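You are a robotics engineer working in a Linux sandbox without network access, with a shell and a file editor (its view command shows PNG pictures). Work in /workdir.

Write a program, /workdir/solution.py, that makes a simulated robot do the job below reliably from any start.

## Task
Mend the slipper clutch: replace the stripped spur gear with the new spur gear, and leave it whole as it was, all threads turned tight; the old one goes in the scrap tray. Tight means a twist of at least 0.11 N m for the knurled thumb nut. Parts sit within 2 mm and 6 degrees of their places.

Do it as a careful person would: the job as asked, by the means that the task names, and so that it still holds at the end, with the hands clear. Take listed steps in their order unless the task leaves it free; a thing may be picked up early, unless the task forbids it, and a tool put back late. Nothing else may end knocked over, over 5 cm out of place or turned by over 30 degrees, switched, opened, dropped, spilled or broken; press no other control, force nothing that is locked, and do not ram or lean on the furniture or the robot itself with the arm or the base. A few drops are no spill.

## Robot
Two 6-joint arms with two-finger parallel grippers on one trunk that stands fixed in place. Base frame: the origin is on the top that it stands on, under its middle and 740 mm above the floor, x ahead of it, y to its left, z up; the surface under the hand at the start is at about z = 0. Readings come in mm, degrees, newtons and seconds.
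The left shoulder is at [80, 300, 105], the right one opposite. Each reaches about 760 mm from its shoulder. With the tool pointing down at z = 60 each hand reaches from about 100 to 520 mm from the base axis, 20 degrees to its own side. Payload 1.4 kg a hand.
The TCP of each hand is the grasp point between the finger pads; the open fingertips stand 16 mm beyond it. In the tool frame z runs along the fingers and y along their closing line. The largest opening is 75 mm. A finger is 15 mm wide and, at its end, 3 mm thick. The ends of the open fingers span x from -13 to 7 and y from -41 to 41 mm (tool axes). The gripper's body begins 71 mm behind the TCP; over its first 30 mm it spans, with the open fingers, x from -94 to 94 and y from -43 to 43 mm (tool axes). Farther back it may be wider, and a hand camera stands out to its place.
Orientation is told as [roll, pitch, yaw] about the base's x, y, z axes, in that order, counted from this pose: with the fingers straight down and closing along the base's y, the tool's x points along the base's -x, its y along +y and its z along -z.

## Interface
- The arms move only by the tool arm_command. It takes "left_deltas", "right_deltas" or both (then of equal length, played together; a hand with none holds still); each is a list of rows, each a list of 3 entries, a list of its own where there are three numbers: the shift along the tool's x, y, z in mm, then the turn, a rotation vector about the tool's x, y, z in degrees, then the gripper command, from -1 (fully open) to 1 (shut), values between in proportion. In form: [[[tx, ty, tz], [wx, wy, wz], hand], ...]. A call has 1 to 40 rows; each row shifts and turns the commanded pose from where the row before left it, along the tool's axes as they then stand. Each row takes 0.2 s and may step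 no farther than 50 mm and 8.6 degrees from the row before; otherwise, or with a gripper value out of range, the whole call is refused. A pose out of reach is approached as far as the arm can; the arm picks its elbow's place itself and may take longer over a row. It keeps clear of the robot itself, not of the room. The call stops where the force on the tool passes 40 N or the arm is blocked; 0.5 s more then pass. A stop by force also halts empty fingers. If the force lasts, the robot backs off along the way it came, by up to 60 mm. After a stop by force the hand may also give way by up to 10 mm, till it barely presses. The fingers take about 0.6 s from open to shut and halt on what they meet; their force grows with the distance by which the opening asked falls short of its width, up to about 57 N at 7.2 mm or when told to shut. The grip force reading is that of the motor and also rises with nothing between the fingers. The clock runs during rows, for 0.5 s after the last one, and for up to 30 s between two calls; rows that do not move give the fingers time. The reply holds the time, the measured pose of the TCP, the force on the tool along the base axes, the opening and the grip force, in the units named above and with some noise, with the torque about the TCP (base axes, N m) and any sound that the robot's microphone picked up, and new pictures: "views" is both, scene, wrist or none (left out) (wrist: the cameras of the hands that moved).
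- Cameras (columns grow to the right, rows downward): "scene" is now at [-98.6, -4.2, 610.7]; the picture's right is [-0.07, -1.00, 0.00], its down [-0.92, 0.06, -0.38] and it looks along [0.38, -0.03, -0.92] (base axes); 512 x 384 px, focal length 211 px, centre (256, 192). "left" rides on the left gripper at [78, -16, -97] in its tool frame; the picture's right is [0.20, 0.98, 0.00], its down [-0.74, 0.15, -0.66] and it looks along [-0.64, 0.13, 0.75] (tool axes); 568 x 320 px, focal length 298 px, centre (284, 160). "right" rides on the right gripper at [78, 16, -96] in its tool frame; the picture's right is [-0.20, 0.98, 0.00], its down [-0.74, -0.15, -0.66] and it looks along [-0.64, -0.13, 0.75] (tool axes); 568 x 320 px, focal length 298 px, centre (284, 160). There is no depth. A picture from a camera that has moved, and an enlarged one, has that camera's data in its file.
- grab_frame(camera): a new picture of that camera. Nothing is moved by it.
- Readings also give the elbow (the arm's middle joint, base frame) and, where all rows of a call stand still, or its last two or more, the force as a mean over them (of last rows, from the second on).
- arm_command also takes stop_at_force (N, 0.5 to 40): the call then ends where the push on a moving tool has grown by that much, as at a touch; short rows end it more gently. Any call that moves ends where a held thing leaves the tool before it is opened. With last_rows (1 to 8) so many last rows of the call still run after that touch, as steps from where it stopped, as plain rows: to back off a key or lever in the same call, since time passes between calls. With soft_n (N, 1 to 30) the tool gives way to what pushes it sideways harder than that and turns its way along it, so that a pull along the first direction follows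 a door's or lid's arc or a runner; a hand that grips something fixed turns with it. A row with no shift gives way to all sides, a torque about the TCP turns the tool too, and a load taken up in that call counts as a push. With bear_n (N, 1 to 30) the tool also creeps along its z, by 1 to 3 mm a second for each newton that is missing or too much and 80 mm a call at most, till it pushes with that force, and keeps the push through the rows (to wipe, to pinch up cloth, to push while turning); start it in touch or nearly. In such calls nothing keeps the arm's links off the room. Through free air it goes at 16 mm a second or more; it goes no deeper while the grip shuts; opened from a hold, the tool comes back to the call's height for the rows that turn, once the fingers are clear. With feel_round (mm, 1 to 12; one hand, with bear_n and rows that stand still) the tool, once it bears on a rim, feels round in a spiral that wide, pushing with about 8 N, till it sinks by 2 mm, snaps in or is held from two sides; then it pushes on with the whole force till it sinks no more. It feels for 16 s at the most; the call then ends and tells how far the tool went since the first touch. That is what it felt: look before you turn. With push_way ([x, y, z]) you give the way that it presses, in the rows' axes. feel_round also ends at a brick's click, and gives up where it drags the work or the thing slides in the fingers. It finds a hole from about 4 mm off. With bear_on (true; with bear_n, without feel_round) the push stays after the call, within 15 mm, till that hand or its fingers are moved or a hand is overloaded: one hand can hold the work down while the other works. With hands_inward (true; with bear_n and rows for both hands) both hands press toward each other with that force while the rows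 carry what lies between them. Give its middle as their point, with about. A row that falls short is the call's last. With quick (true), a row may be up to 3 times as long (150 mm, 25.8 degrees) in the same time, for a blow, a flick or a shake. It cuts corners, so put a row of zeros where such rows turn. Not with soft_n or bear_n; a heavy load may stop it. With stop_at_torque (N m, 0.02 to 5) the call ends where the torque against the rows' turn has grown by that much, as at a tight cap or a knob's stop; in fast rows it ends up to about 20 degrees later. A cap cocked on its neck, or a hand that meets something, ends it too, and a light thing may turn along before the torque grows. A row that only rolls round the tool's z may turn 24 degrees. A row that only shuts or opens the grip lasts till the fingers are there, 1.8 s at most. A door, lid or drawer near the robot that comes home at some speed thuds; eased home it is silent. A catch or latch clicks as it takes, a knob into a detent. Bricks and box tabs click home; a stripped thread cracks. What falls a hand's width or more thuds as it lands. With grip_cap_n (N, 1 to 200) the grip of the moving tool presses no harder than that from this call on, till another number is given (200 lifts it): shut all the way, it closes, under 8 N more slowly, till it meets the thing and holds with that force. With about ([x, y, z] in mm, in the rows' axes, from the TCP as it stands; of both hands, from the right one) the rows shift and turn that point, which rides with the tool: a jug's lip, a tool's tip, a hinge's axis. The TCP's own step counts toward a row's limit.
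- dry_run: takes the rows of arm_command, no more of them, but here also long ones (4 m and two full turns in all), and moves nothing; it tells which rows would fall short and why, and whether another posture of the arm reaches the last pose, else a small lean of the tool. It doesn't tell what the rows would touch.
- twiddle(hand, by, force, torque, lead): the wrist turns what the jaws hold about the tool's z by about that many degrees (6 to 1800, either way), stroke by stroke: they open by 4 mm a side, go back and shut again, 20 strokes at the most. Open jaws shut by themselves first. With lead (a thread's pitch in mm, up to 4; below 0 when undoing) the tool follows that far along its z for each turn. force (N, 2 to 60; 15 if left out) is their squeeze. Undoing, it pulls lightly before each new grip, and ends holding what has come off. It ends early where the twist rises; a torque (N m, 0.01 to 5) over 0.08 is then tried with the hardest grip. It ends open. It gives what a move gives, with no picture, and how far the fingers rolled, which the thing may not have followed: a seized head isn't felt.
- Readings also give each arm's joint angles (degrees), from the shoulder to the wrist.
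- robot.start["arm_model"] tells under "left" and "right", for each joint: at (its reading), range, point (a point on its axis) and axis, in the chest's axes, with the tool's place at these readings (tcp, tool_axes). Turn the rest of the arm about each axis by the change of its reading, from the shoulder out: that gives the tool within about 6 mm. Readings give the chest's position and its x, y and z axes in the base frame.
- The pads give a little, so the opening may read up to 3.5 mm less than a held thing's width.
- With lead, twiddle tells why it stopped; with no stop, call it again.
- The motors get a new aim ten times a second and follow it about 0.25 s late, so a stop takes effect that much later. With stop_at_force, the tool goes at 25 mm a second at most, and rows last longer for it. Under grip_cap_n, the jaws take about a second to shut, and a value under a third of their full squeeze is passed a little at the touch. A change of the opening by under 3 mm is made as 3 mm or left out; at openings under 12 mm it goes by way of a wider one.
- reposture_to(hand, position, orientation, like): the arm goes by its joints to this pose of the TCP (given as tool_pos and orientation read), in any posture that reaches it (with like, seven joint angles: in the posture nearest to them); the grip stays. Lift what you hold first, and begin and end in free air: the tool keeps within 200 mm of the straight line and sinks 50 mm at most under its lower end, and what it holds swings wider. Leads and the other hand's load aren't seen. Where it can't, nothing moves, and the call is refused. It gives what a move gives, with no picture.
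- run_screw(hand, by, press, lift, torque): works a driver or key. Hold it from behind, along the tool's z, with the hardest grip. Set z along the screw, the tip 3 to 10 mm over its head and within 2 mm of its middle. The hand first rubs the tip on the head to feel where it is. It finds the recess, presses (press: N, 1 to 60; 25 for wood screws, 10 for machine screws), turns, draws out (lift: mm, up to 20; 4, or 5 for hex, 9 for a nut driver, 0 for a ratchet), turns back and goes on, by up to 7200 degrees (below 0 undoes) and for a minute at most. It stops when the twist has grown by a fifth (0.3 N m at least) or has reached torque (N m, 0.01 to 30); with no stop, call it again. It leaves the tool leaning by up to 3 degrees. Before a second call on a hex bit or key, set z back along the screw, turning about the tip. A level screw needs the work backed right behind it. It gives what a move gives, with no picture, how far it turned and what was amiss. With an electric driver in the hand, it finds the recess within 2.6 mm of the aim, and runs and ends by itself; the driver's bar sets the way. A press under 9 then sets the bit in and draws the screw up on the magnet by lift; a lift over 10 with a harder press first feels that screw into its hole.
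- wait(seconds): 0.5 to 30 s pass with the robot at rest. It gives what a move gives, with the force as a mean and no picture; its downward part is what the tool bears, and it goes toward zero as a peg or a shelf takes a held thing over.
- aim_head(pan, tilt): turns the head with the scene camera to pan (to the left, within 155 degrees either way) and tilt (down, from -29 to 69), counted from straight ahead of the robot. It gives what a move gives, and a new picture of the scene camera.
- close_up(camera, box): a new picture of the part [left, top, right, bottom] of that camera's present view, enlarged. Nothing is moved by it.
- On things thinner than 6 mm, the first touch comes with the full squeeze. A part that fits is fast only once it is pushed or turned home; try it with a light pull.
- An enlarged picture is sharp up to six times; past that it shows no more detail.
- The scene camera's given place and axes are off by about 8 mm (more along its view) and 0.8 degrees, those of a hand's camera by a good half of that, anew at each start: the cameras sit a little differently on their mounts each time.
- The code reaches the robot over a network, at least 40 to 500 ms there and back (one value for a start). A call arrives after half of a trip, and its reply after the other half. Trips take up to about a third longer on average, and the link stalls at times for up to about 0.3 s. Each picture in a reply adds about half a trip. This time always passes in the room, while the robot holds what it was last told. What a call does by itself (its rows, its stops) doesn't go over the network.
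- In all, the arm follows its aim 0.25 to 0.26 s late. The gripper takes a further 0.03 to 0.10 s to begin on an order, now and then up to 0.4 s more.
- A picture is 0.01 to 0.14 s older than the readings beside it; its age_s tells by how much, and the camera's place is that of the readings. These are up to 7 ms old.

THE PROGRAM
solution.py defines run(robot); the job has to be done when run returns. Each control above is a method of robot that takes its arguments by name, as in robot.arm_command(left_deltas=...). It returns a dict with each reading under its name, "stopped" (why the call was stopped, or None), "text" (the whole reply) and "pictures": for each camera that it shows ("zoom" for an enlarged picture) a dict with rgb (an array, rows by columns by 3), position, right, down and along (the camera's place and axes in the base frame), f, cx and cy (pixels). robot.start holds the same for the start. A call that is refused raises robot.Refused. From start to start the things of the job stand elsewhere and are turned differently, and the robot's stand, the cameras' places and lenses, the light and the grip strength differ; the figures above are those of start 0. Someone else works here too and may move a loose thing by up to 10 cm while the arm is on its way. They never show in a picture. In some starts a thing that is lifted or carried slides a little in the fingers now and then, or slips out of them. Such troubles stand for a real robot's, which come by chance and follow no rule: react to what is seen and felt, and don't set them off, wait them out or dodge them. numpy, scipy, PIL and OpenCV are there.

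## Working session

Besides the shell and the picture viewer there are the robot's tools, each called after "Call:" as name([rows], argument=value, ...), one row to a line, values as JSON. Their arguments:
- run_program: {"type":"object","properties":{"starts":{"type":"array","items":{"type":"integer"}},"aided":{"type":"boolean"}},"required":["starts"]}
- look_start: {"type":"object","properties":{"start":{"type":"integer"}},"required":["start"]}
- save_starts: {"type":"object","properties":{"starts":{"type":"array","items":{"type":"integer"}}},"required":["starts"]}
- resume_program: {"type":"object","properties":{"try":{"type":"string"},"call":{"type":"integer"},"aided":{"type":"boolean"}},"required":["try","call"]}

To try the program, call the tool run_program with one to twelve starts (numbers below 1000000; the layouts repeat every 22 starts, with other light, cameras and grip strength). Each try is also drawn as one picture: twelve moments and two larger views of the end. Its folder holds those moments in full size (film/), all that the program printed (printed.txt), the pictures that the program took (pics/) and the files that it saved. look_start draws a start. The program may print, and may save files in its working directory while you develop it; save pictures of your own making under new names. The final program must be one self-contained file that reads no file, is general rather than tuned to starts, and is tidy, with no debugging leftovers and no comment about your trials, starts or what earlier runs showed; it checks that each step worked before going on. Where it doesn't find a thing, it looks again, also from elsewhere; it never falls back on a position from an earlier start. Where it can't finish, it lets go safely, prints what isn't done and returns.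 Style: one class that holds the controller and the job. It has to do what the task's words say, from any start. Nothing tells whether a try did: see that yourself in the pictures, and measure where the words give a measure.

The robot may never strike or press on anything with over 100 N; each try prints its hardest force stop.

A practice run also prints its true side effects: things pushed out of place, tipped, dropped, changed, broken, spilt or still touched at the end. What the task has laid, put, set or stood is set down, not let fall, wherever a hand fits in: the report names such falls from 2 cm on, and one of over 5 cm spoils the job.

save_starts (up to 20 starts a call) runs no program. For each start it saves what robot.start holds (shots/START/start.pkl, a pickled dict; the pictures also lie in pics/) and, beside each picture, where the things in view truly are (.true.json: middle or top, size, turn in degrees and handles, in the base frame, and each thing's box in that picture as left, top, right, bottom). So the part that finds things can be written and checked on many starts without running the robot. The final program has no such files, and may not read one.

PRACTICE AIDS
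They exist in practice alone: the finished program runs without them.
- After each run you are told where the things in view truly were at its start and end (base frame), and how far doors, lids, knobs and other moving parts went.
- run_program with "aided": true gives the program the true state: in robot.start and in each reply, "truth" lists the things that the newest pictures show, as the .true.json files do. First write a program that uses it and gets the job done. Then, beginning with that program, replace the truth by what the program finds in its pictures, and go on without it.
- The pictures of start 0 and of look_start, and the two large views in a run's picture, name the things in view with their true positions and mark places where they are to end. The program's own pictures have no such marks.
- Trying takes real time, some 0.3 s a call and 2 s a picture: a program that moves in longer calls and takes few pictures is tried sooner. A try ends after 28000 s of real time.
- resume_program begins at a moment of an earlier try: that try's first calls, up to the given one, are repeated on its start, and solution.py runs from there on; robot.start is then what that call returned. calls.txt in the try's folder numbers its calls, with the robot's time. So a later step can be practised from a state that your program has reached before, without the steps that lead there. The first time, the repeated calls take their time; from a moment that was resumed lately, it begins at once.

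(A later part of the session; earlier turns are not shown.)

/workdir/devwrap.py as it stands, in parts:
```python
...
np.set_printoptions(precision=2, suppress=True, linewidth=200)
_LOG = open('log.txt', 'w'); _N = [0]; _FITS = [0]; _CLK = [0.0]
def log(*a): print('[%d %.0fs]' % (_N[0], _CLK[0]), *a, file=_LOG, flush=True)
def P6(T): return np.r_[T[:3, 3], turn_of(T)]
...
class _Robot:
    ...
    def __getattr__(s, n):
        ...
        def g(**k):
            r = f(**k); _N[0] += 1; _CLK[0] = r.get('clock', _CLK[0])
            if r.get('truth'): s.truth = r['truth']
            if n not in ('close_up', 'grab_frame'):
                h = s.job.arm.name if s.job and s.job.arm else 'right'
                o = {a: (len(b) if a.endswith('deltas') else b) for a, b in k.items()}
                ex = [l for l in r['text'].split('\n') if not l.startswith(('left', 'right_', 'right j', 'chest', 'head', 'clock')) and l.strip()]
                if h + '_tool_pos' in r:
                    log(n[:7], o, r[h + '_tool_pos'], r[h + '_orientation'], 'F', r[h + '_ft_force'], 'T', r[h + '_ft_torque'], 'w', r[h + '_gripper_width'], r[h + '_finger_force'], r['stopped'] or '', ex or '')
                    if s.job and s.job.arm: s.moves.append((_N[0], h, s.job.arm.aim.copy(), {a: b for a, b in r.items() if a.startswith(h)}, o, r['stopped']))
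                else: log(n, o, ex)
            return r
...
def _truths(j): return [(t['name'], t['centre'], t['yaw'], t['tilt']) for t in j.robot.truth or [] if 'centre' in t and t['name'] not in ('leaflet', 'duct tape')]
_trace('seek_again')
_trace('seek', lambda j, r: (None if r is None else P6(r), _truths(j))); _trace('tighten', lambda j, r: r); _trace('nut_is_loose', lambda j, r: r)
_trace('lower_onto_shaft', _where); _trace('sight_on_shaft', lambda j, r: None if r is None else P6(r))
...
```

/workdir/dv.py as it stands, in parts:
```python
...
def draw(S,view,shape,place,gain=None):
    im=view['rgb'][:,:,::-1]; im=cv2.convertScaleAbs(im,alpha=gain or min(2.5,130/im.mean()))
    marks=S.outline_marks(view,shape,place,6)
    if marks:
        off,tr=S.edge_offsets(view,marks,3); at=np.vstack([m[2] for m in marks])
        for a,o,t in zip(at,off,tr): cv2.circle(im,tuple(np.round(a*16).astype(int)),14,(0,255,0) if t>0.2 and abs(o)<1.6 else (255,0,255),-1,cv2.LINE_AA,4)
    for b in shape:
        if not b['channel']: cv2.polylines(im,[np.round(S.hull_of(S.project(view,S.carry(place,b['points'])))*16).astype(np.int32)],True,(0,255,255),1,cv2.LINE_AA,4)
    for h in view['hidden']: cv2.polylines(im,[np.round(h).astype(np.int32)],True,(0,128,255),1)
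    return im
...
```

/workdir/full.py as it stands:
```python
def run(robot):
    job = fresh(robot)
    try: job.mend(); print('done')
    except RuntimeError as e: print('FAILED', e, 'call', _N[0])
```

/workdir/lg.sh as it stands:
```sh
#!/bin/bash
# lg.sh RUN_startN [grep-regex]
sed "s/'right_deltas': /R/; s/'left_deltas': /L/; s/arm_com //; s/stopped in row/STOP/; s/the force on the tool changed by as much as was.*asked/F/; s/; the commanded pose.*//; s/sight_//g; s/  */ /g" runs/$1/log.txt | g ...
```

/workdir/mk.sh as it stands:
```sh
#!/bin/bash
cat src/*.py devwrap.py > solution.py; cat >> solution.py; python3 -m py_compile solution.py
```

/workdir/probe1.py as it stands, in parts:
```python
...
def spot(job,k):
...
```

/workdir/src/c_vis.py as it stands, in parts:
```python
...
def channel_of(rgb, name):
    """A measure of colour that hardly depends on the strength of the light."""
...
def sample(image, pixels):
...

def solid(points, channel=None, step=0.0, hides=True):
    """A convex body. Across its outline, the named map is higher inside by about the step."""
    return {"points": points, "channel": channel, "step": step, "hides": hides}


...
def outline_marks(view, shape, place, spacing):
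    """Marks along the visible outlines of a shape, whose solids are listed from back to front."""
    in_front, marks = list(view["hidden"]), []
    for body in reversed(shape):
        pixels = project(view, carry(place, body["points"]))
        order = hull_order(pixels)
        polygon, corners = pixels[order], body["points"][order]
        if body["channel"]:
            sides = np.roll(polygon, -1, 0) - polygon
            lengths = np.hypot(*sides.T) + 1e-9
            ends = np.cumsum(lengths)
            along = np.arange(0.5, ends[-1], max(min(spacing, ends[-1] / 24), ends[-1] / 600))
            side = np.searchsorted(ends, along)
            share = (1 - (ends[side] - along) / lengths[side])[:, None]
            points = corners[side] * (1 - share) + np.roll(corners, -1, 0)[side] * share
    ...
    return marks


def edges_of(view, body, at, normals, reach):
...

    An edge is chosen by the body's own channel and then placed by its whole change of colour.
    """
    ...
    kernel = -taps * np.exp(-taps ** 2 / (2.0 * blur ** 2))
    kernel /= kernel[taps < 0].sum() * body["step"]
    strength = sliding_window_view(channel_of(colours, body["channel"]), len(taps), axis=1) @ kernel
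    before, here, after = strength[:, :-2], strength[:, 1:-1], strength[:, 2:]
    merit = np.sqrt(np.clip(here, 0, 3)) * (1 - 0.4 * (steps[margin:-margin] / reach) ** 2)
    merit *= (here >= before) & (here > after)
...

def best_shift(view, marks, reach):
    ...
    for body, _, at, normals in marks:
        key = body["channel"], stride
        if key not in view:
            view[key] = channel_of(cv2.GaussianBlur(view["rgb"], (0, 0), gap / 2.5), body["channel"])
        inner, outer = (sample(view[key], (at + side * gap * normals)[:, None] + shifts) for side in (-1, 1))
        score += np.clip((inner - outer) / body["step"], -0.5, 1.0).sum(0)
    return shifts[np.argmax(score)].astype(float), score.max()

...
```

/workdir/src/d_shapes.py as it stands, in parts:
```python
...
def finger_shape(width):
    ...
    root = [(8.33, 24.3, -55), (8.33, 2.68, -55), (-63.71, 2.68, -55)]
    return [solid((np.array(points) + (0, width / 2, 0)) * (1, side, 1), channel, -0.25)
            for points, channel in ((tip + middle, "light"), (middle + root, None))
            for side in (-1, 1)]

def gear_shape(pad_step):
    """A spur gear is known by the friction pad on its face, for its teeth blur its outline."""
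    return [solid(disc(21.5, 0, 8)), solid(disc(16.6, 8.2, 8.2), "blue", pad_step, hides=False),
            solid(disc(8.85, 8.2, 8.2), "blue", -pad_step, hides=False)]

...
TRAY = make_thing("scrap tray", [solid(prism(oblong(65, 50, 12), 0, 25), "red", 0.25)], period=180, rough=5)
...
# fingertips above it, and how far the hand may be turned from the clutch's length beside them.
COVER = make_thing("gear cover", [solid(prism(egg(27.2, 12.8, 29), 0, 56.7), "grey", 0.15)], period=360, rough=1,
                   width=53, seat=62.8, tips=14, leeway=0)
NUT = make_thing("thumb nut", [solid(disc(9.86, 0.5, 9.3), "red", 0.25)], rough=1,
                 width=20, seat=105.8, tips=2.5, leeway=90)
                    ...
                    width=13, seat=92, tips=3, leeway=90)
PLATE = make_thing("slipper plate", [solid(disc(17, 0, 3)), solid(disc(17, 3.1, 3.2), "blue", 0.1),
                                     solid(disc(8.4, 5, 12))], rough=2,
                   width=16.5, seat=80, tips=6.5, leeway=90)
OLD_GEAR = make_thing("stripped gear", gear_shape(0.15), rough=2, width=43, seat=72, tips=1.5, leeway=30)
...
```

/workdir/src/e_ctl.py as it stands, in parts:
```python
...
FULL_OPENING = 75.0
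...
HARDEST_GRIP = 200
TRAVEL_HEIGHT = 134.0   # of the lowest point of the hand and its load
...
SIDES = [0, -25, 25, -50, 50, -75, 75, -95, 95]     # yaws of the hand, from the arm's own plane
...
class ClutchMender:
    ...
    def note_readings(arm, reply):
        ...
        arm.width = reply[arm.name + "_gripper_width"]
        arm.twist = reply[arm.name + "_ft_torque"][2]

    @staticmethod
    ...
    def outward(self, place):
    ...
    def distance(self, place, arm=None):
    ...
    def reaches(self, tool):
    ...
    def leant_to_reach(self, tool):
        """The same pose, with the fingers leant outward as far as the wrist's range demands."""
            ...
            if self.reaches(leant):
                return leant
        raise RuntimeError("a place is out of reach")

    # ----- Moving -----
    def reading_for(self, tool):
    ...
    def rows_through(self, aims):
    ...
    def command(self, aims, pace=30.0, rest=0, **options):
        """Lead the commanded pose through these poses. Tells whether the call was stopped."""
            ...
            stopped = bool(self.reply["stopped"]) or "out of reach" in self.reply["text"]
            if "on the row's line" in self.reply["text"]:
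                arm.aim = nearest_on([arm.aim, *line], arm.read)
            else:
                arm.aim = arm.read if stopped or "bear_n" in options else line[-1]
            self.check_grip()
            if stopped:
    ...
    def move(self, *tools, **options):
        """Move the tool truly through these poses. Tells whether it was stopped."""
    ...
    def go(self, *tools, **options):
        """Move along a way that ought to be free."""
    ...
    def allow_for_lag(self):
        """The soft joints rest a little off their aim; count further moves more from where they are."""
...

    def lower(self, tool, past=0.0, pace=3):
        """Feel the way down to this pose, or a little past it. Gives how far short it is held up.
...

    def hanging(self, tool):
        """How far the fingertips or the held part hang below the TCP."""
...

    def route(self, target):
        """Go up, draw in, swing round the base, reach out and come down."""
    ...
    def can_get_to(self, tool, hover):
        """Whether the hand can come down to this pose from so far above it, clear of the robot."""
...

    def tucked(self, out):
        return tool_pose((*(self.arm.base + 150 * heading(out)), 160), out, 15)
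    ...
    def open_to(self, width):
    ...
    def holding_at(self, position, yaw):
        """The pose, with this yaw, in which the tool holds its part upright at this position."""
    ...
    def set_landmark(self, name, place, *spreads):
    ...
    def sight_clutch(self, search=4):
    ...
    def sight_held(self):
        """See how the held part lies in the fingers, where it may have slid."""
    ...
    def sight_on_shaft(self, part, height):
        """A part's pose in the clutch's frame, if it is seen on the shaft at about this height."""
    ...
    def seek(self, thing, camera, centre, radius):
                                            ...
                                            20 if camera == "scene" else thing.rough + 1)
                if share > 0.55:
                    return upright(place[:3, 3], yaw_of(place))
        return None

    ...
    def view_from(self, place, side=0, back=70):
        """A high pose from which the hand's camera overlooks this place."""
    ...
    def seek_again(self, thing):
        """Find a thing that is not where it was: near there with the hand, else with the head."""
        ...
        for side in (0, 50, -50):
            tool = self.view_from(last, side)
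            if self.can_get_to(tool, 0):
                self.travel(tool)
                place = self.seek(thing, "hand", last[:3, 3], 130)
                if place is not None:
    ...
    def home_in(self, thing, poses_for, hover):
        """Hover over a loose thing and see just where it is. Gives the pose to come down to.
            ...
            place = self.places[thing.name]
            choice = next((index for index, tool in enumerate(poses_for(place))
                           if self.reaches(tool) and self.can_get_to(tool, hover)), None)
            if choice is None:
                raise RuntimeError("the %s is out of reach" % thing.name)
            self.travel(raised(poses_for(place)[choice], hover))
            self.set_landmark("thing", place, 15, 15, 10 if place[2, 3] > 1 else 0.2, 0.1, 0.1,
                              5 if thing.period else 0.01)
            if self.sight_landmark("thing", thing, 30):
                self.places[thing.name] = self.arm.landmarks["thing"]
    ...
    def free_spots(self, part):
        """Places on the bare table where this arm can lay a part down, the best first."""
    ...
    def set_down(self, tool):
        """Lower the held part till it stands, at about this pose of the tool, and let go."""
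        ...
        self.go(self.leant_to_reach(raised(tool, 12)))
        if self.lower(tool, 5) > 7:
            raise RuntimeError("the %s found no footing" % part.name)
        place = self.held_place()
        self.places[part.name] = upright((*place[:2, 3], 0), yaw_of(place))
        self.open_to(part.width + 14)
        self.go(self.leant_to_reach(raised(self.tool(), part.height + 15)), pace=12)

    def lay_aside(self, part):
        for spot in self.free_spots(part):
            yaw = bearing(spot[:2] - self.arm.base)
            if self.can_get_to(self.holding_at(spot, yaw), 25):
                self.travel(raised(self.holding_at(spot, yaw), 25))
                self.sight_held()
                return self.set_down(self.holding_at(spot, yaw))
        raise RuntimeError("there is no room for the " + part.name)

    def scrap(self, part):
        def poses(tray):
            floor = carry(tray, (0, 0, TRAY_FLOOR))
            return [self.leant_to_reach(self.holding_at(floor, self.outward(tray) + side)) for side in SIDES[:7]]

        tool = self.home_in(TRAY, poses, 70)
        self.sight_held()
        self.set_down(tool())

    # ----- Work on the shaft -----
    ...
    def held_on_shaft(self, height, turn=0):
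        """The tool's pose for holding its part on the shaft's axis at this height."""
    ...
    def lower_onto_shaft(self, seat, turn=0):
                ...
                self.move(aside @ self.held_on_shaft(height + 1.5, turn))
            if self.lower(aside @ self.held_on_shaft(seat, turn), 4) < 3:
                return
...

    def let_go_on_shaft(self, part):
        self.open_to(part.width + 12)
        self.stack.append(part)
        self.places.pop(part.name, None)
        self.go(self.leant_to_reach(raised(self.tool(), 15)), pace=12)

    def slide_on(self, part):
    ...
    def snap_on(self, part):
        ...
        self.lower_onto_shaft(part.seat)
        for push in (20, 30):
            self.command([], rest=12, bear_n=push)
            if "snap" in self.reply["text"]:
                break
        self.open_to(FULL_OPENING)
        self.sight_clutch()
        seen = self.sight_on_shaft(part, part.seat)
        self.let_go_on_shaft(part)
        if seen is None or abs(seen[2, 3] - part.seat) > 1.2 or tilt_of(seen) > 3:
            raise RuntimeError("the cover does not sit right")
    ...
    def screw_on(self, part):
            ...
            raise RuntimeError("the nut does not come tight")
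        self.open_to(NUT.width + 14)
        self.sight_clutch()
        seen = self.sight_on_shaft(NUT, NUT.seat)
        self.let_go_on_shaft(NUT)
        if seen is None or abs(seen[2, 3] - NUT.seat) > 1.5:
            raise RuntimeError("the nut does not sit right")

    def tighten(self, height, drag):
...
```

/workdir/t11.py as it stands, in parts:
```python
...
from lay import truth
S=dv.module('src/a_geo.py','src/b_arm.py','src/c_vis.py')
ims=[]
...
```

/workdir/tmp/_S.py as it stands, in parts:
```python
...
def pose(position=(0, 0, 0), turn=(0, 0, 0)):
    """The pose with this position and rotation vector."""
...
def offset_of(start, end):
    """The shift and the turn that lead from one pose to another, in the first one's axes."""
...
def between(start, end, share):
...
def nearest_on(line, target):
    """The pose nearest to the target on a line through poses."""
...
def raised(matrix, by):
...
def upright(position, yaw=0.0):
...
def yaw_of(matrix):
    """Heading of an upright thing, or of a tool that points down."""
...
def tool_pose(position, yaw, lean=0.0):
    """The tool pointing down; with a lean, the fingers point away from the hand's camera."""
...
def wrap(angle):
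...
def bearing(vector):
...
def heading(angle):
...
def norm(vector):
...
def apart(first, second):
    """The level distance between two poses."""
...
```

```bash
cd /workdir && python3 - <<'E'
def rep(a,b,n=1):
    global s
    assert s.count(a)==n,(s.count(a),a); s=s.replace(a,b)
p='src/c_vis.py'; s=open(p).read()
rep('''def solid(points, channel=None, step=0.0, hides=True):
    """A convex body. Across its outline, the named map is higher inside by about the step."""
    return {"points": points, "channel": channel, "step": step, "hides": hides}
''','''def solid(points, hides=True, **steps):
    """A convex body. Across its outline, one of the named channels is higher inside by its step."""
    return {"points": points, "steps": steps, "hides": hides}
''')
rep('if body["channel"]:','if body["steps"]:')
rep('''    kernel /= kernel[taps < 0].sum() * body["step"]
    strength = sliding_window_view(channel_of(colours, body["channel"]), len(taps), axis=1) @ kernel
''','''    kernel /= kernel[taps < 0].sum()
    strength = np.max([sliding_window_view(channel_of(colours, name), len(taps), axis=1) @ kernel / step
                       for name, step in body["steps"].items()], 0)
''')
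rep("An edge is chosen by the body's own channel and","An edge is chosen by the body's own channels and")
rep('''        key = body["channel"], stride
        if key not in view:
            view[key] = channel_of(cv2.GaussianBlur(view["rgb"], (0, 0), gap / 2.5), body["channel"])
        inner, outer = (sample(view[key], (at + side * gap * normals)[:, None] + shifts) for side in (-1, 1))
        score += np.clip((inner - outer) / body["step"], -0.5, 1.0).sum(0)
''','''        inner, outer = ((at + side * gap * normals)[:, None] + shifts for side in (-1, 1))
        strengths = []
        for name, step in body["steps"].items():
            if (name, stride) not in view:
                view[name, stride] = channel_of(cv2.GaussianBlur(view["rgb"], (0, 0), gap / 2.5), name)
            strengths.append((sample(view[name, stride], inner) - sample(view[name, stride], outer)) / step)
        score += np.clip(np.max(strengths, 0), -0.5, 1.0).sum(0)
''')
open(p,'w').write(s)

p='src/d_shapes.py'; s=open(p).read()
rep('''    return [solid((np.array(points) + (0, width / 2, 0)) * (1, side, 1), channel, -0.25)
            for points, channel in ((tip + middle, "light"), (middle + root, None))
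''','''    return [solid((np.array(points) + (0, width / 2, 0)) * (1, side, 1), **steps)
            for points, steps in ((tip + middle, {"light": -0.25}), (middle + root, {}))
''')
rep('"blue", pad_step, hides=False','hides=False, blue=pad_step'); rep('"blue", -pad_step, hides=False','hides=False, blue=-pad_step')
rep('"grey", 0.15','grey=0.15, light=-0.25'); rep('"blue", 0.1)','blue=0.1, grey=0.15)')
import re
s=re.sub(r'"(blue|red|light)", (-?[0-9.]+)\)',r'\1=\2)',s)
rep('width=16.5, seat=80, tips=6.5','width=16.5, seat=80, tips=7')
open(p,'w').write(s)

p='src/e_ctl.py'; s=open(p).read()
rep('''        arm.twist = reply[arm.name + "_ft_torque"][2]
''','''        arm.push, arm.twist = reply[arm.name + "_ft_force"][2], reply[arm.name + "_ft_torque"][2]
''')
rep('''            if "on the row's line" in self.reply["text"]:
                arm.aim = nearest_on([arm.aim, *line], arm.read)
            else:
                arm.aim = arm.read if stopped or "bear_n" in options else line[-1]
''','''            if "on the row's line" in self.reply["text"]:
                arm.aim = nearest_on([arm.aim, *line], arm.read)
            else:
                arm.aim = arm.read if stopped else line[-1]
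''')
a=s.index('    def lower(self'); b=s.index('    def hanging(')
s=s[:a]+'''    def lower(self, tool, past=0.0, within=2.5, pace=3):
        """Feel the way down to this pose, or a little past it. Tells whether it came within so much.

        The joints' friction can feel like a touch, so an early touch is tried with more force.
        """
        for force, allowed in ((5, 1.5), (9, within), (14, within), (14, within)):
            touched = self.move(raised(tool, -past), pace=pace, stop_at_force=force)
            if self.tool()[2, 3] < tool[2, 3] + allowed:
                return True
            if not touched:
                self.allow_for_lag()
        return False

    def descend(self, tool):
        """Come down along a way that ought to be free, but may not be."""
        if not self.lower(tool, pace=5):
            raise RuntimeError("the hand met something on its way down")

'''+s[b:]
a=s.index('    def route(self'); b=s.index('    def tucked(')
s=s[:a]+'''    def route(self, target, radius):
        """Go up, draw in to this radius, swing round the base, reach out and come down."""
        start = self.tool()
        height = TRAVEL_HEIGHT + max(self.hanging(start), self.hanging(target))
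        ends = [(self.outward(tool), wrap(yaw_of(tool) - self.outward(tool))) for tool in (start, target)]
        swing = [tool_pose((*(self.arm.base + radius * heading(out)), height), out + side)
                 for out, side in np.linspace(*ends, int(np.ptp(ends, axis=0).max() / 15) + 2)]
        above = [raised(tool, max(0.0, height - tool[2, 3])) for tool in (start, target)]
        path = [start, above[0], *swing, above[1], target]
        return [self.leant_to_reach(between(a, b, share)) for a, b in zip(path, path[1:])
                for share in np.linspace(0, 1, int(norm(offset_of(a, b) * (1, 1, 1, 2, 2, 2)) / 28) + 2)[1:]
                if norm(offset_of(a, b)) > 1]

    def plan(self, target, further=()):
        """A way to this pose that is clear of the robot itself, as are the further poses; or None."""
        nearer = min(self.distance(self.tool()), self.distance(target))
        for radius in (nearer if apart(self.tool(), target) < 80 else np.clip(nearer, 150, 230), 120):
            try:
                path = self.route(target, radius)
                aims = [self.reading_for(step) for step in path[::-(len(path) // 30 + 1)][::-1] + [target, *further]]
            except RuntimeError:
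                continue
            if "every row is in reach" in self.robot.dry_run(**{self.arm.name + "_deltas": self.rows_through(aims)})["text"]:
                return path
        return None

    def travel(self, target):
        path = self.plan(target)
        if path is None:
            raise RuntimeError("there is no clear way for the arm")
        self.go(*path)

    def hover_over(self, tools, hover):
        """Go to so far above the first of these poses that the hand can come down to, if possible
        with room to spare. Gives the pose's index, or None."""
        tools = [(index, tool) for index, tool in enumerate(tools) if self.reaches(tool)]
        for spare in (18, 0):
            for index, tool in tools:
                further = [raised(tool, up) @ pose((out, 0, 0)) for up in (hover, 0) for out in (-spare, spare)]
                path = self.plan(raised(tool, hover), further)
                if path is not None:
                    self.go(*path)
                    return index
        return None

'''+s[b:]
rep('''            tool = self.view_from(last, side)
            if self.can_get_to(tool, 0):
                self.travel(tool)
                place''','''            path = self.plan(self.view_from(last, side))
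            if path is not None:
                self.go(*path)
                place''')
rep('''            choice = next((index for index, tool in enumerate(poses_for(place))
                           if self.reaches(tool) and self.can_get_to(tool, hover)), None)
            if choice is None:
                raise RuntimeError("the %s is out of reach" % thing.name)
            self.travel(raised(poses_for(place)[choice], hover))
            self.set_landmark("thing", place, 15, 15, 10 if place[2, 3] > 1 else 0.2, 0.1, 0.1,
                              5 if thing.period else 0.01)
''','''            choice = self.hover_over(poses_for(place), hover)
            if choice is None:
                raise RuntimeError("the %s is out of reach" % thing.name)
            self.set_landmark("thing", place, 15, 15, 10 if place[2, 3] > 6 else 3, 0.1, 0.1,
                              5 if thing.period else 0.01)
''')
rep('''        if self.lower(tool, 5) > 7:''','''        if not self.lower(tool, past=6, within=7):''')
rep('''upright((*place[:2, 3], 0), yaw_of(place))
        self.open_to''','''upright(place[:3, 3], yaw_of(place))
        self.open_to''')
rep('''        for spot in self.free_spots(part):
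            yaw = bearing(spot[:2] - self.arm.base)
            if self.can_get_to(self.holding_at(spot, yaw), 25):
                self.travel(raised(self.holding_at(spot, yaw), 25))
                self.sight_held()
                return self.set_down(self.holding_at(spot, yaw))
        raise RuntimeError("there is no room for the " + part.name)
''','''        spots = [(spot, bearing(spot[:2] - self.arm.base)) for spot in self.free_spots(part)]
        choice = self.hover_over([self.holding_at(*spot) for spot in spots], 25)
        if choice is None:
            raise RuntimeError("there is no room for the " + part.name)
        self.sight_held()
        self.set_down(self.holding_at(*spots[choice]))
''')
rep('for side in SIDES[:7]]','for side in SIDES]')
rep('''        tool = self.home_in(TRAY, poses, 70)
        self.sight_held()
''','''        tool = self.home_in(TRAY, poses, 70)
        self.go(self.leant_to_reach(raised(tool(), 35)))
        self.sight_held()
''')
rep('if self.lower(aside @ self.held_on_shaft(seat, turn), 4) < 3:','if self.lower(aside @ self.held_on_shaft(seat, turn), past=4, within=3):')
rep('''        for push in (20, 30):
            self.command([], rest=12, bear_n=push)
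            if "snap" in self.reply["text"]:
                break
        self.open_to(FULL_OPENING)
        self.sight_clutch()
        seen = self.sight_on_shaft(part, part.seat)
        self.let_go_on_shaft(part)
''','''        self.command([], rest=2, grip_cap_n=HARDEST_GRIP)
        for depth in range(2, 18, 2):
            self.move(self.held_on_shaft(part.seat - depth), rest=3)
            if "snap" in self.reply["text"] or self.arm.push > 30:
                break
        self.move(self.held_on_shaft(part.seat - 1))
        self.let_go_on_shaft(part, 30)
        self.sight_clutch()
        seen = self.sight_on_shaft(part, part.seat)
''')
rep('''    def let_go_on_shaft(self, part):
        self.open_to(part.width + 12)
        self.stack.append(part)
        self.places.pop(part.name, None)
        self.go(self.leant_to_reach(raised(self.tool(), 15)), pace=12)
''','''    def let_go_on_shaft(self, part, rise=10):
        self.open_to(part.width + 16)
        self.stack.append(part)
        self.places.pop(part.name, None)
        self.move(self.leant_to_reach(raised(self.tool(), rise)), pace=12)
''')
rep('''        self.open_to(NUT.width + 14)
        self.sight_clutch()
        seen = self.sight_on_shaft(NUT, NUT.seat)
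        self.let_go_on_shaft(NUT)
''','''        self.let_go_on_shaft(NUT)
        self.sight_clutch()
        seen = self.sight_on_shaft(NUT, NUT.seat)
''')
rep('''        self.go(self.leant_to_reach(raised(self.tool(), part.height + 15)), pace=12)''','''        self.move(self.leant_to_reach(raised(self.tool(), part.height + 15)), pace=12)''')
rep('''                if share > 0.55:
''','''                taken = [other for name, other in self.places.items() if name not in (thing.name, TRAY.name)]
                if share > 0.55 and all(apart(place, other) > 15 for other in taken):
''')
rep('''            self.open_to(part.width + 14)
            self.seek_again(part)''','''            self.open_to(max(part.width, self.arm.width) + 14)
            self.seek_again(part)''')
open(p,'w').write(s)

p='devwrap.py'; s=open(p).read()
rep('''            if r.get('truth'): s.truth = r['truth']
''','''            if r.get('truth'):
                s.truth = r['truth']
                for t in s.truth:
                    if 'centre' in t and not (s.job and s.job.arm.held and s.job.arm.held.name.split()[-1] == t['name'].split()[-1]):
                        v = (t['centre'], t['yaw'], t['tilt']); o = _LAST.get(t['name'])
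                        if o is None or np.abs(np.subtract(o[0], v[0])).max() > 1.5 or o[2] != v[2]:
                            if o: log('TRUTH', t['name'], o, '->', v)
                            _LAST[t['name']] = v
''')
rep("_LOG = open(","_LAST = {}; _LOG = open(")
rep("(None if r is None else P6(r), _truths(j))","None if r is None else P6(r)")
rep("if not l.startswith(","if not l.startswith(")
open(p,'w').write(s)
p='dv.py'; s=open(p).read(); rep("b['channel']","b['steps']"); open(p,'w').write(s)
E
sed -n 22,66p src/d_shapes.py; grep -n can_get_to src/*.py; ./mk.sh < full.py; ls runs/024_start0/ck*
```

```text
           (7.31, 2.16, 13.02), (7.31, 0, 13.02), (-17.3, 0, 1.32)]
    middle = [(7.17, 7.25, -12.26), (7.17, 0.41, -12.26), (-27.47, 0.41, -12.26)]
    root = [(8.33, 24.3, -55), (8.33, 2.68, -55), (-63.71, 2.68, -55)]
    return [solid((np.array(points) + (0, width / 2, 0)) * (1, side, 1), **steps)
            for points, steps in ((tip + middle, {"light": -0.25}), (middle + root, {}))
            for side in (-1, 1)]


def gear_shape(pad_step):
    """A spur gear is known by the friction pad on its face, for its teeth blur its outline."""
    return [solid(disc(21.5, 0, 8)), solid(disc(16.6, 8.2, 8.2), hides=False, blue=pad_step),
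            solid(disc(8.85, 8.2, 8.2), hides=False, blue=-pad_step)]


def make_thing(name, shape, period=0, rough=0.0, **handling):
    """period is the turn after which it looks the same (0 if it is round), rough how many mm its
    distance may be misjudged by its outline."""
    extent = np.ptp(points_of(shape), axis=0)
    return SimpleNamespace(name=name, shape=shape, size=extent[:2].max(), height=extent[2],
                           period=period, rough=rough, **handling)


MOTOR_PLATE = rounded([(x, side * y) for x, y in ((-20, 12), (8, 20), (40, 10)) for side in (-1, 1)], 13)
CLUTCH = make_thing("clutch", [solid(prism(oblong(85, 62.2, 2), 0, 5.1), blue=0.3),
                               solid(disc(25, 8, 59, (-43, 22))),
                               solid(disc(15, 4, 60, (29, 0))),
                               solid(prism(MOTOR_PLATE, 60.4, 62.8), blue=0.25),
                               solid(disc(7.2, 71.2, 71.2, (-42.4, 22.2)), light=0.2),
                               solid(prism(egg(23.8, 9.1, 29.3), 62.8, 65.3), blue=-0.3),
                               solid(disc(7.5, 65, 81, (29.3, 0)))], period=360)
TRAY = make_thing("scrap tray", [solid(prism(oblong(65, 50, 12), 0, 25), red=0.25)], period=180, rough=5)

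# The parts: their width in the grip, the height of their underside on the shaft, that of the
# fingertips above it, and how far the hand may be turned from the clutch's length beside them.
COVER = make_thing("gear cover", [solid(prism(egg(27.2, 12.8, 29), 0, 56.7), grey=0.15, light=-0.25)], period=360, rough=1,
                   width=53, seat=62.8, tips=14, leeway=0)
NUT = make_thing("thumb nut", [solid(disc(9.86, 0.5, 9.3), red=0.25)], rough=1,
                 width=20, seat=105.8, tips=2.5, leeway=90)
SPRING = make_thing("spring", [solid(disc(6.1, 1.6, 12.2), blue=-0.25)], rough=5,
                    width=13, seat=92, tips=3, leeway=90)
PLATE = make_thing("slipper plate", [solid(disc(17, 0, 3)), solid(disc(17, 3.1, 3.2), blue=0.1, grey=0.15),
                                     solid(disc(8.4, 5, 12))], rough=2,
                   width=16.5, seat=80, tips=7, leeway=90)
OLD_GEAR = make_thing("stripped gear", gear_shape(0.15), rough=2, width=43, seat=72, tips=1.5, leeway=30)
NEW_GEAR = make_thing("new gear", gear_shape(-0.15), rough=2, width=43, seat=72, tips=1.5, leeway=30)
runs/024_start0/ck_148_spring.pkl
runs/024_start0/ck_162_recover.pkl
runs/024_start0/ck_188_plate.pkl
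runs/024_start0/ck_208_gear.pkl
runs/024_start0/ck_20_cover.pkl
runs/024_start0/ck_240_recover.pkl
runs/024_start0/ck_247_recover.pkl
runs/024_start0/ck_254_recover.pkl
runs/024_start0/ck_52_nut.pkl
```

```bash
cd /workdir && python3 - <<'E'
def rep(a,b,n=1):
    global s
    assert s.count(a)==n,(s.count(a),a); s=s.replace(a,b)
p='src/e_ctl.py'; s=open(p).read()
rep('''                return leant
        raise RuntimeError("a place is out of reach")
''','''                return leant
        return tool
''')
open(p,'w').write(s)
E
./mk.sh < full.py; python3 -m pyflakes solution.py 2>&1 | head
```

```text
python3.13: No module named pyflakes
```

Call:
run_program(starts=[0,5,16,18,21,1,8,17,19,20,2,12], aided=true)

```text
start 0: the program ran to its end; ended at 886 s after 486 calls; force stops 0; side effects: none; picture: runs/025_start0/film.png
truly, at the start (base frame, mm): new spur gear middle [407.0, 239.0, 24.0], turned -129.0 degrees; gear cover middle [182.0, -2.0, 92.0], turned -135.0 degrees; scrap tray top [7.0, -148.0, 4.0], turned -135.0 degrees; peg block middle [374.0, 199.0, 13.0], turned -129.0 degrees; leaflet middle [465.0, -81.0, 133.0], turned -146.0 degrees; scrap tray middle [7.0, -148.0, 13.0], turned -135.0 degrees; duct tape middle [99.0, -587.0, 24.0], turned -135.0 degrees
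truly, at the end (base frame, mm): new spur gear middle [187.0, 4.0, 76.0], turned 138.0 degrees; gear cover middle [182.0, -2.0, 92.0], turned -135.0 degrees; stripped spur gear middle [8.0, -147.0, 8.0], turned -44.0 degrees; scrap tray top [7.0, -148.0, 4.0], turned -135.0 degrees; peg block middle [374.0, 199.0, 13.0], turned -129.0 degrees; scrap tray middle [7.0, -148.0, 13.0], turned -135.0 degrees; duct tape middle [99.0, -587.0, 24.0], turned -135.0 degrees; leaflet middle [465.0, -81.0, 133.0], turned -146.0 degrees
Trying again: the slipper plate slipped out of the fingers
done

start 5: the program ran to its end; ended at 928 s after 768 calls; force stops 2, the hardest at 42 N; side effects: none; picture: runs/025_start5/film.png
truly, at the start (base frame, mm): new spur gear middle [165.0, 243.0, 24.0], turned -127.0 degrees; gear cover middle [182.0, -2.0, 92.0], turned -135.0 degrees; scrap tray top [7.0, -148.0, 4.0], turned -135.0 degrees; leaflet middle [419.0, -44.0, 133.0], turned -137.0 degrees; peg block middle [134.0, 201.0, 13.0], turned -127.0 degrees; scrap tray middle [7.0, -148.0, 13.0], turned -135.0 degrees; duct tape middle [99.0, -587.0, 24.0], turned -135.0 degrees
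truly, at the end (base frame, mm): new spur gear middle [333.0, 240.0, 16.0], turned -135.0 degrees; knurled thumb nut middle [258.0, 227.0, 5.0], turned -151.0 degrees; gear cover middle [313.0, 123.0, 29.0], turned -35.0 degrees; stripped spur gear middle [9.0, -147.0, 8.0], turned -41.0 degrees; scrap tray top [8.0, -147.0, 4.0], turned -135.0 degrees; peg block middle [134.0, 201.0, 13.0], turned -127.0 degrees; scrap tray middle [8.0, -147.0, 13.0], turned -135.0 degrees; duct tape middle [99.0, -587.0, 24.0], turned -135.0 degrees
Trying again: the hand met something on its way down
Trying again: the arm was stopped on its way
Trying again: the arm was stopped on its way
Trying again: the arm was stopped on its way
Trying again: the slipper plate is out of reach
Trying again: the slipper plate is out of reach
Trying again: the slipper plate is out of reach
Trying again: the slipper plate is out of reach
Trying again: the slipper plate is out of reach
Trying again: the slipper plate is out of reach
Trying again: the slipper plate is out of reach
Trying again: the slipper plate is out of reach
FAILED the slipper plate is out of reach call 768

start 16: the program ran to its end; ended at 1034 s after 533 calls; force stops 0; side effects: none; picture: runs/025_start16/film.png
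truly, at the start (base frame, mm): new spur gear middle [413.0, 194.0, 24.0], turned -119.0 degrees; gear cover middle [182.0, -2.0, 92.0], turned -135.0 degrees; scrap tray top [7.0, -148.0, 4.0], turned -135.0 degrees; peg block middle [387.0, 148.0, 13.0], turned -119.0 degrees; leaflet middle [443.0, -119.0, 133.0], turned -123.0 degrees; scrap tray middle [7.0, -148.0, 13.0], turned -135.0 degrees; duct tape middle [99.0, -587.0, 24.0], turned -135.0 degrees
truly, at the end (base frame, mm): new spur gear middle [188.0, 4.0, 76.0], turned 153.0 degrees; slipper plate middle [188.0, 4.0, 86.0], turned -135.0 degrees; knurled thumb nut middle [187.0, 4.0, 111.0], turned -149.0 degrees; gear cover middle [66.0, 93.0, 29.0], turned -92.0 degrees; stripped spur gear middle [10.0, -147.0, 8.0], turned -46.0 degrees; scrap tray top [7.0, -148.0, 4.0], turned -135.0 degrees; scrap tray middle [7.0, -148.0, 13.0], turned -135.0 degrees; leaflet middle [443.0, -119.0, 133.0], turned -123.0 degrees; peg block middle [387.0, 148.0, 13.0], turned -119.0 degrees; duct tape middle [99.0, -587.0, 24.0], turned -135.0 degrees
Trying again: the hand's camera could not be set against the clutch
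Trying again: the hand met something on its way down
Trying again: the hand met something on its way down
Trying again: the hand met something on its way down
FAILED the hand met something on its way down call 533

start 18: the program ran to its end; ended at 490 s after 295 calls; force stops 0; side effects: sl block is still touched; picture: runs/025_start18/film.png
truly, at the start (base frame, mm): new spur gear middle [318.0, 243.0, 24.0], turned -155.0 degrees; gear cover middle [182.0, -2.0, 92.0], turned -135.0 degrees; scrap tray top [7.0, -148.0, 4.0], turned -135.0 degrees; peg block middle [271.0, 221.0, 13.0], turned -155.0 degrees; leaflet middle [453.0, -72.0, 133.0], turned -132.0 degrees; duct tape middle [99.0, -587.0, 24.0], turned -135.0 degrees
truly, at the end (base frame, mm): new spur gear middle [273.0, 247.0, 16.0], turned -133.0 degrees; slipper plate middle [291.0, 356.0, 6.0], turned -56.0 degrees; slipper spring middle [230.0, 313.0, 7.0], turned -62.0 degrees; gear cover middle [73.0, 108.0, 29.0], turned -85.0 degrees; stripped spur gear middle [8.0, -148.0, 8.0], turned -45.0 degrees; scrap tray top [7.0, -149.0, 4.0], turned -135.0 degrees; peg block middle [271.0, 221.0, 13.0], turned -155.0 degrees; scrap tray middle [7.0, -149.0, 13.0], turned -135.0 degrees; leaflet middle [440.0, -94.0, 133.0], turned -133.0 degrees; duct tape middle [99.0, -587.0, 24.0], turned -135.0 degrees
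Trying again: the new gear slipped out of the fingers
Trying again: the hand met something on its way down
Trying again: the hand met something on its way down
FAILED the hand met something on its way down call 295

start 21: the program ran to its end; ended at 821 s after 459 calls; force stops 0; side effects: none; picture: runs/025_start21/film.png
truly, at the start (base frame, mm): new spur gear middle [154.0, 241.0, 24.0], turned -98.0 degrees; gear cover middle [182.0, -2.0, 92.0], turned -135.0 degrees; scrap tray top [7.0, -148.0, 4.0], turned -135.0 degrees; leaflet middle [435.0, -72.0, 133.0], turned -147.0 degrees; peg block middle [147.0, 189.0, 13.0], turned -98.0 degrees; scrap tray middle [7.0, -148.0, 13.0], turned -135.0 degrees; duct tape middle [99.0, -587.0, 24.0], turned -135.0 degrees
truly, at the end (base frame, mm): gear cover middle [182.0, -2.0, 92.0], turned -134.0 degrees; stripped spur gear middle [8.0, -149.0, 8.0], turned -141.0 degrees; scrap tray top [7.0, -148.0, 4.0], turned -135.0 degrees; peg block middle [147.0, 189.0, 13.0], turned -98.0 degrees; scrap tray middle [7.0, -148.0, 13.0], turned -135.0 degrees; leaflet middle [454.0, -120.0, 133.0], turned -139.0 degrees; duct tape middle [99.0, -587.0, 24.0], turned -135.0 degrees
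done

start 1: the program ran to its end; ended at 814 s after 449 calls; force stops 0; side effects: none; picture: runs/025_start1/film.png
truly, at the start (base frame, mm): new spur gear middle [60.0, -106.0, 24.0], turned -39.0 degrees; gear cover middle [320.0, -136.0, 92.0], turned -45.0 degrees; scrap tray top [467.0, -311.0, 4.0], turned -45.0 degrees; scrap tray middle [467.0, -311.0, 13.0], turned -45.0 degrees; leaflet middle [509.0, 35.0, 133.0], turned -48.0 degrees; peg block middle [101.0, -139.0, 13.0], turned -39.0 degrees
truly, at the end (base frame, mm): gear cover middle [320.0, -136.0, 92.0], turned -44.0 degrees; stripped spur gear middle [468.0, -310.0, 8.0], turned -32.0 degrees; scrap tray top [467.0, -312.0, 4.0], turned -45.0 degrees; peg block middle [101.0, -139.0, 13.0], turned -39.0 degrees; scrap tray middle [467.0, -312.0, 13.0], turned -45.0 degrees; leaflet middle [509.0, 35.0, 133.0], turned -48.0 degrees
done

start 8: the program ran to its end; ended at 816 s after 546 calls; force stops 1, the hardest at 40 N; side effects: none; picture: runs/025_start8/film.png
truly, at the start (base frame, mm): new spur gear middle [84.0, -123.0, 24.0], turned -57.0 degrees; gear cover middle [355.0, -171.0, 92.0], turned -45.0 degrees; scrap tray top [502.0, -346.0, 4.0], turned -45.0 degrees; scrap tray middle [502.0, -346.0, 13.0], turned -45.0 degrees; leaflet middle [490.0, -3.0, 133.0], turned -48.0 degrees; peg block middle [112.0, -166.0, 13.0], turned -57.0 degrees
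truly, at the end (base frame, mm): new spur gear middle [151.0, -61.0, 16.0], turned -48.0 degrees; slipper spring middle [192.0, -137.0, 7.0], turned -18.0 degrees; knurled thumb nut middle [228.0, -62.0, 5.0], turned -74.0 degrees; gear cover middle [264.0, -300.0, 29.0], turned 0.0 degrees; stripped spur gear middle [502.0, -346.0, 8.0], turned -111.0 degrees; scrap tray top [502.0, -346.0, 4.0], turned -45.0 degrees; peg block middle [112.0, -166.0, 13.0], turned -57.0 degrees; leaflet middle [495.0, 5.0, 133.0], turned -40.0 degrees; scrap tray middle [502.0, -346.0, 13.0], turned -45.0 degrees
Trying again: the hand's camera could not be set against the clutch
Trying again: the hand met something on its way down
Trying again: the arm was stopped on its way
Trying again: the hand's camera could not be set against the clutch
Trying again: the hand's camera could not be set against the clutch
Trying again: the hand's camera could not be set against the clutch
Trying again: the hand's camera could not be set against the clutch
Trying again: the hand's camera could not be set against the clutch
Trying again: the hand's camera could not be set against the clutch
Trying again: the hand's camera could not be set against the clutch
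FAILED the hand's camera could not be set against the clutch call 546

start 17: the program ran to its end; ended at 816 s after 427 calls; force stops 0; side effects: none; picture: runs/025_start17/film.png
truly, at the start (base frame, mm): new spur gear middle [100.0, -146.0, 24.0], turned -59.0 degrees; gear cover middle [355.0, -171.0, 92.0], turned -45.0 degrees; scrap tray top [502.0, -346.0, 4.0], turned -45.0 degrees; scrap tray middle [502.0, -346.0, 13.0], turned -45.0 degrees; leaflet middle [514.0, -2.0, 133.0], turned -35.0 degrees; peg block middle [127.0, -190.0, 13.0], turned -59.0 degrees
truly, at the end (base frame, mm): gear cover middle [355.0, -171.0, 92.0], turned -45.0 degrees; stripped spur gear middle [504.0, -344.0, 8.0], turned -130.0 degrees; scrap tray top [502.0, -346.0, 4.0], turned -45.0 degrees; peg block middle [127.0, -190.0, 13.0], turned -59.0 degrees; leaflet middle [514.0, -2.0, 133.0], turned -35.0 degrees; scrap tray middle [502.0, -346.0, 13.0], turned -45.0 degrees
done

start 19: the program ran to its end; ended at 971 s after 434 calls; force stops 0; side effects: none; picture: runs/025_start19/film.png
truly, at the start (base frame, mm): new spur gear middle [136.0, 75.0, 24.0], turned -42.0 degrees; gear cover middle [284.0, -171.0, 92.0], turned -45.0 degrees; scrap tray top [431.0, -346.0, 4.0], turned -45.0 degrees; scrap tray middle [431.0, -346.0, 13.0], turned -45.0 degrees; peg block middle [175.0, 40.0, 13.0], turned -42.0 degrees; leaflet middle [517.0, -6.0, 133.0], turned -54.0 degrees
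truly, at the end (base frame, mm): gear cover middle [285.0, -171.0, 92.0], turned -44.0 degrees; stripped spur gear middle [431.0, -348.0, 8.0], turned -36.0 degrees; scrap tray top [431.0, -346.0, 4.0], turned -45.0 degrees; peg block middle [175.0, 40.0, 13.0], turned -42.0 degrees; scrap tray middle [431.0, -346.0, 13.0], turned -45.0 degrees; leaflet middle [517.0, -6.0, 133.0], turned -54.0 degrees
done

start 20: the program ran to its end; ended at 797 s after 416 calls; force stops 0; side effects: none; picture: runs/025_start20/film.png
truly, at the start (base frame, mm): new spur gear middle [147.0, -172.0, 24.0], turned -73.0 degrees; gear cover middle [355.0, -171.0, 92.0], turned -45.0 degrees; scrap tray top [502.0, -346.0, 4.0], turned -45.0 degrees; scrap tray middle [502.0, -346.0, 13.0], turned -45.0 degrees; peg block middle [163.0, -222.0, 13.0], turned -73.0 degrees; leaflet middle [552.0, 54.0, 133.0], turned -40.0 degrees
truly, at the end (base frame, mm): gear cover middle [355.0, -171.0, 92.0], turned -44.0 degrees; stripped spur gear middle [501.0, -347.0, 8.0], turned -86.0 degrees; scrap tray top [502.0, -346.0, 4.0], turned -45.0 degrees; peg block middle [163.0, -221.0, 13.0], turned -73.0 degrees; scrap tray middle [502.0, -346.0, 13.0], turned -45.0 degrees; leaflet middle [552.0, 54.0, 133.0], turned -40.0 degrees; notebook middle [14.0, 615.0, 7.0], turned -53.0 degrees
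done

start 2: the program ran to its end; ended at 857 s after 450 calls; force stops 0; side effects: none; picture: runs/025_start2/film.png
truly, at the start (base frame, mm): new spur gear middle [182.0, 7.0, 24.0], turned -82.0 degrees; gear cover middle [320.0, -207.0, 92.0], turned -45.0 degrees; scrap tray top [467.0, -382.0, 4.0], turned -45.0 degrees; scrap tray middle [467.0, -382.0, 13.0], turned -45.0 degrees; leaflet middle [534.0, -76.0, 133.0], turned -37.0 degrees; peg block middle [189.0, -45.0, 13.0], turned -82.0 degrees
truly, at the end (base frame, mm): gear cover middle [320.0, -207.0, 92.0], turned -45.0 degrees; stripped spur gear middle [465.0, -382.0, 8.0], turned -91.0 degrees; scrap tray top [465.0, -383.0, 4.0], turned -45.0 degrees; peg block middle [189.0, -45.0, 13.0], turned -82.0 degrees; scrap tray middle [465.0, -383.0, 13.0], turned -45.0 degrees; leaflet middle [534.0, -76.0, 133.0], turned -37.0 degrees
done

start 12: the program ran to its end; ended at 870 s after 478 calls; force stops 0; side effects: none; picture: runs/025_start12/film.png
truly, at the start (base frame, mm): new spur gear middle [56.0, -126.0, 24.0], turned -35.0 degrees; gear cover middle [320.0, -207.0, 92.0], turned -45.0 degrees; scrap tray top [467.0, -382.0, 4.0], turned -45.0 degrees; scrap tray middle [467.0, -382.0, 13.0], turned -45.0 degrees; leaflet middle [592.0, -110.0, 133.0], turned -52.0 degrees; peg block middle [98.0, -156.0, 13.0], turned -35.0 degrees
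truly, at the end (base frame, mm): gear cover middle [320.0, -207.0, 92.0], turned -45.0 degrees; stripped spur gear middle [461.0, -381.0, 8.0], turned -117.0 degrees; scrap tray top [461.0, -382.0, 4.0], turned -45.0 degrees; peg block middle [98.0, -156.0, 13.0], turned -35.0 degrees; scrap tray middle [461.0, -382.0, 13.0], turned -45.0 degrees; leaflet middle [592.0, -110.0, 133.0], turned -52.0 degrees
Trying again: the thumb nut slipped out of the fingers
Trying again: the gear cover is not between the fingers
done
```

```bash
cd /workdir; for s in 0 5 16 18 21 8 2 12; do echo == $s; W=200 ./lg.sh 025_start$s 'TRUTH (leaflet|scrap|peg)|leant|held thing left' | sed 's/F \[.*\] w//'; done
```

```text
== 0
[287 487s] {L29} [320.9, 347.6, 115.5] [0.9, -3.2, 10.6]  0.0 43.9 STOP 4 (left hand): the held thing left the tool
== 5
[189 389s] TRUTH leaflet ([419.0, -44.0, 133.0], -137.0, 0) -> ([424.0, -36.0, 133.0], -141.0, 0)
[230 443s] TRUTH leaflet ([424.0, -36.0, 133.0], -141.0, 0) -> ([441.0, -83.0, 133.0], -129.0, 0)
[338 537s] TRUTH leaflet ([441.0, -83.0, 133.0], -129.0, 0) -> ([502.0, -108.0, 133.0], -118.0, 0)
[380 568s] TRUTH leaflet ([502.0, -108.0, 133.0], -118.0, 0) -> ([623.0, -119.0, 144.0], -135.0, 9)
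[383 573s] TRUTH leaflet ([623.0, -119.0, 144.0], -135.0, 9) -> ([607.0, -105.0, 133.0], -135.0, 0)
[427 609s] TRUTH leaflet ([607.0, -105.0, 133.0], -135.0, 0) -> ([695.0, -16.0, 133.0], -135.0, 0)
[428 611s] TRUTH leaflet ([695.0, -16.0, 133.0], -135.0, 0) -> ([697.0, -14.0, 133.0], -135.0, 0)
[453 640s] TRUTH leaflet ([697.0, -14.0, 133.0], -135.0, 0) -> ([721.0, 9.0, 133.0], -135.0, 0)
== 16
== 18
[193 377s] TRUTH leaflet ([453.0, -72.0, 133.0], -132.0, 0) -> ([422.0, -59.0, 133.0], -140.0, 0)
[196 381s] TRUTH leaflet ([422.0, -59.0, 133.0], -140.0, 0) -> ([424.0, -47.0, 133.0], -145.0, 0)
[237 431s] TRUTH leaflet ([424.0, -47.0, 133.0], -145.0, 0) -> ([440.0, -94.0, 133.0], -133.0, 0)
[253 448s] {L23} [267.6, 217.4, 152.1] [0.0, 1.3, -25.2]  24.2 0.1 STOP 9 (left hand): the held thing left the tool
== 21
[200 376s] TRUTH leaflet ([435.0, -72.0, 133.0], -147.0, 0) -> ([436.0, -69.0, 133.0], -152.0, 0)
[238 419s] TRUTH leaflet ([436.0, -69.0, 133.0], -152.0, 0) -> ([454.0, -120.0, 133.0], -139.0, 0)
== 8
[323 599s] TRUTH leaflet ([490.0, -3.0, 133.0], -48.0, 0) -> ([504.0, 7.0, 133.0], -43.0, 0)
[324 601s] TRUTH leaflet ([504.0, 7.0, 133.0], -43.0, 0) -> ([504.0, 9.0, 133.0], -43.0, 0)
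[372 638s] TRUTH leaflet ([504.0, 9.0, 133.0], -43.0, 0) -> ([495.0, 5.0, 133.0], -40.0, 0)
== 2
[226 430s] TRUTH scrap tray ([467.0, -382.0, 13.0], -45.0, 0) -> ([465.0, -383.0, 13.0], -45.0, 0)
== 12
[219 419s] TRUTH scrap tray ([467.0, -382.0, 13.0], -45.0, 0) -> ([461.0, -382.0, 13.0], -45.0, 0)
[308 538s] {R25} [235.8, -71.9, 35.5] [0.1, 3.6, 50.9]  0.0 29.8 STOP 1 (right hand): the held thing left the tool
```

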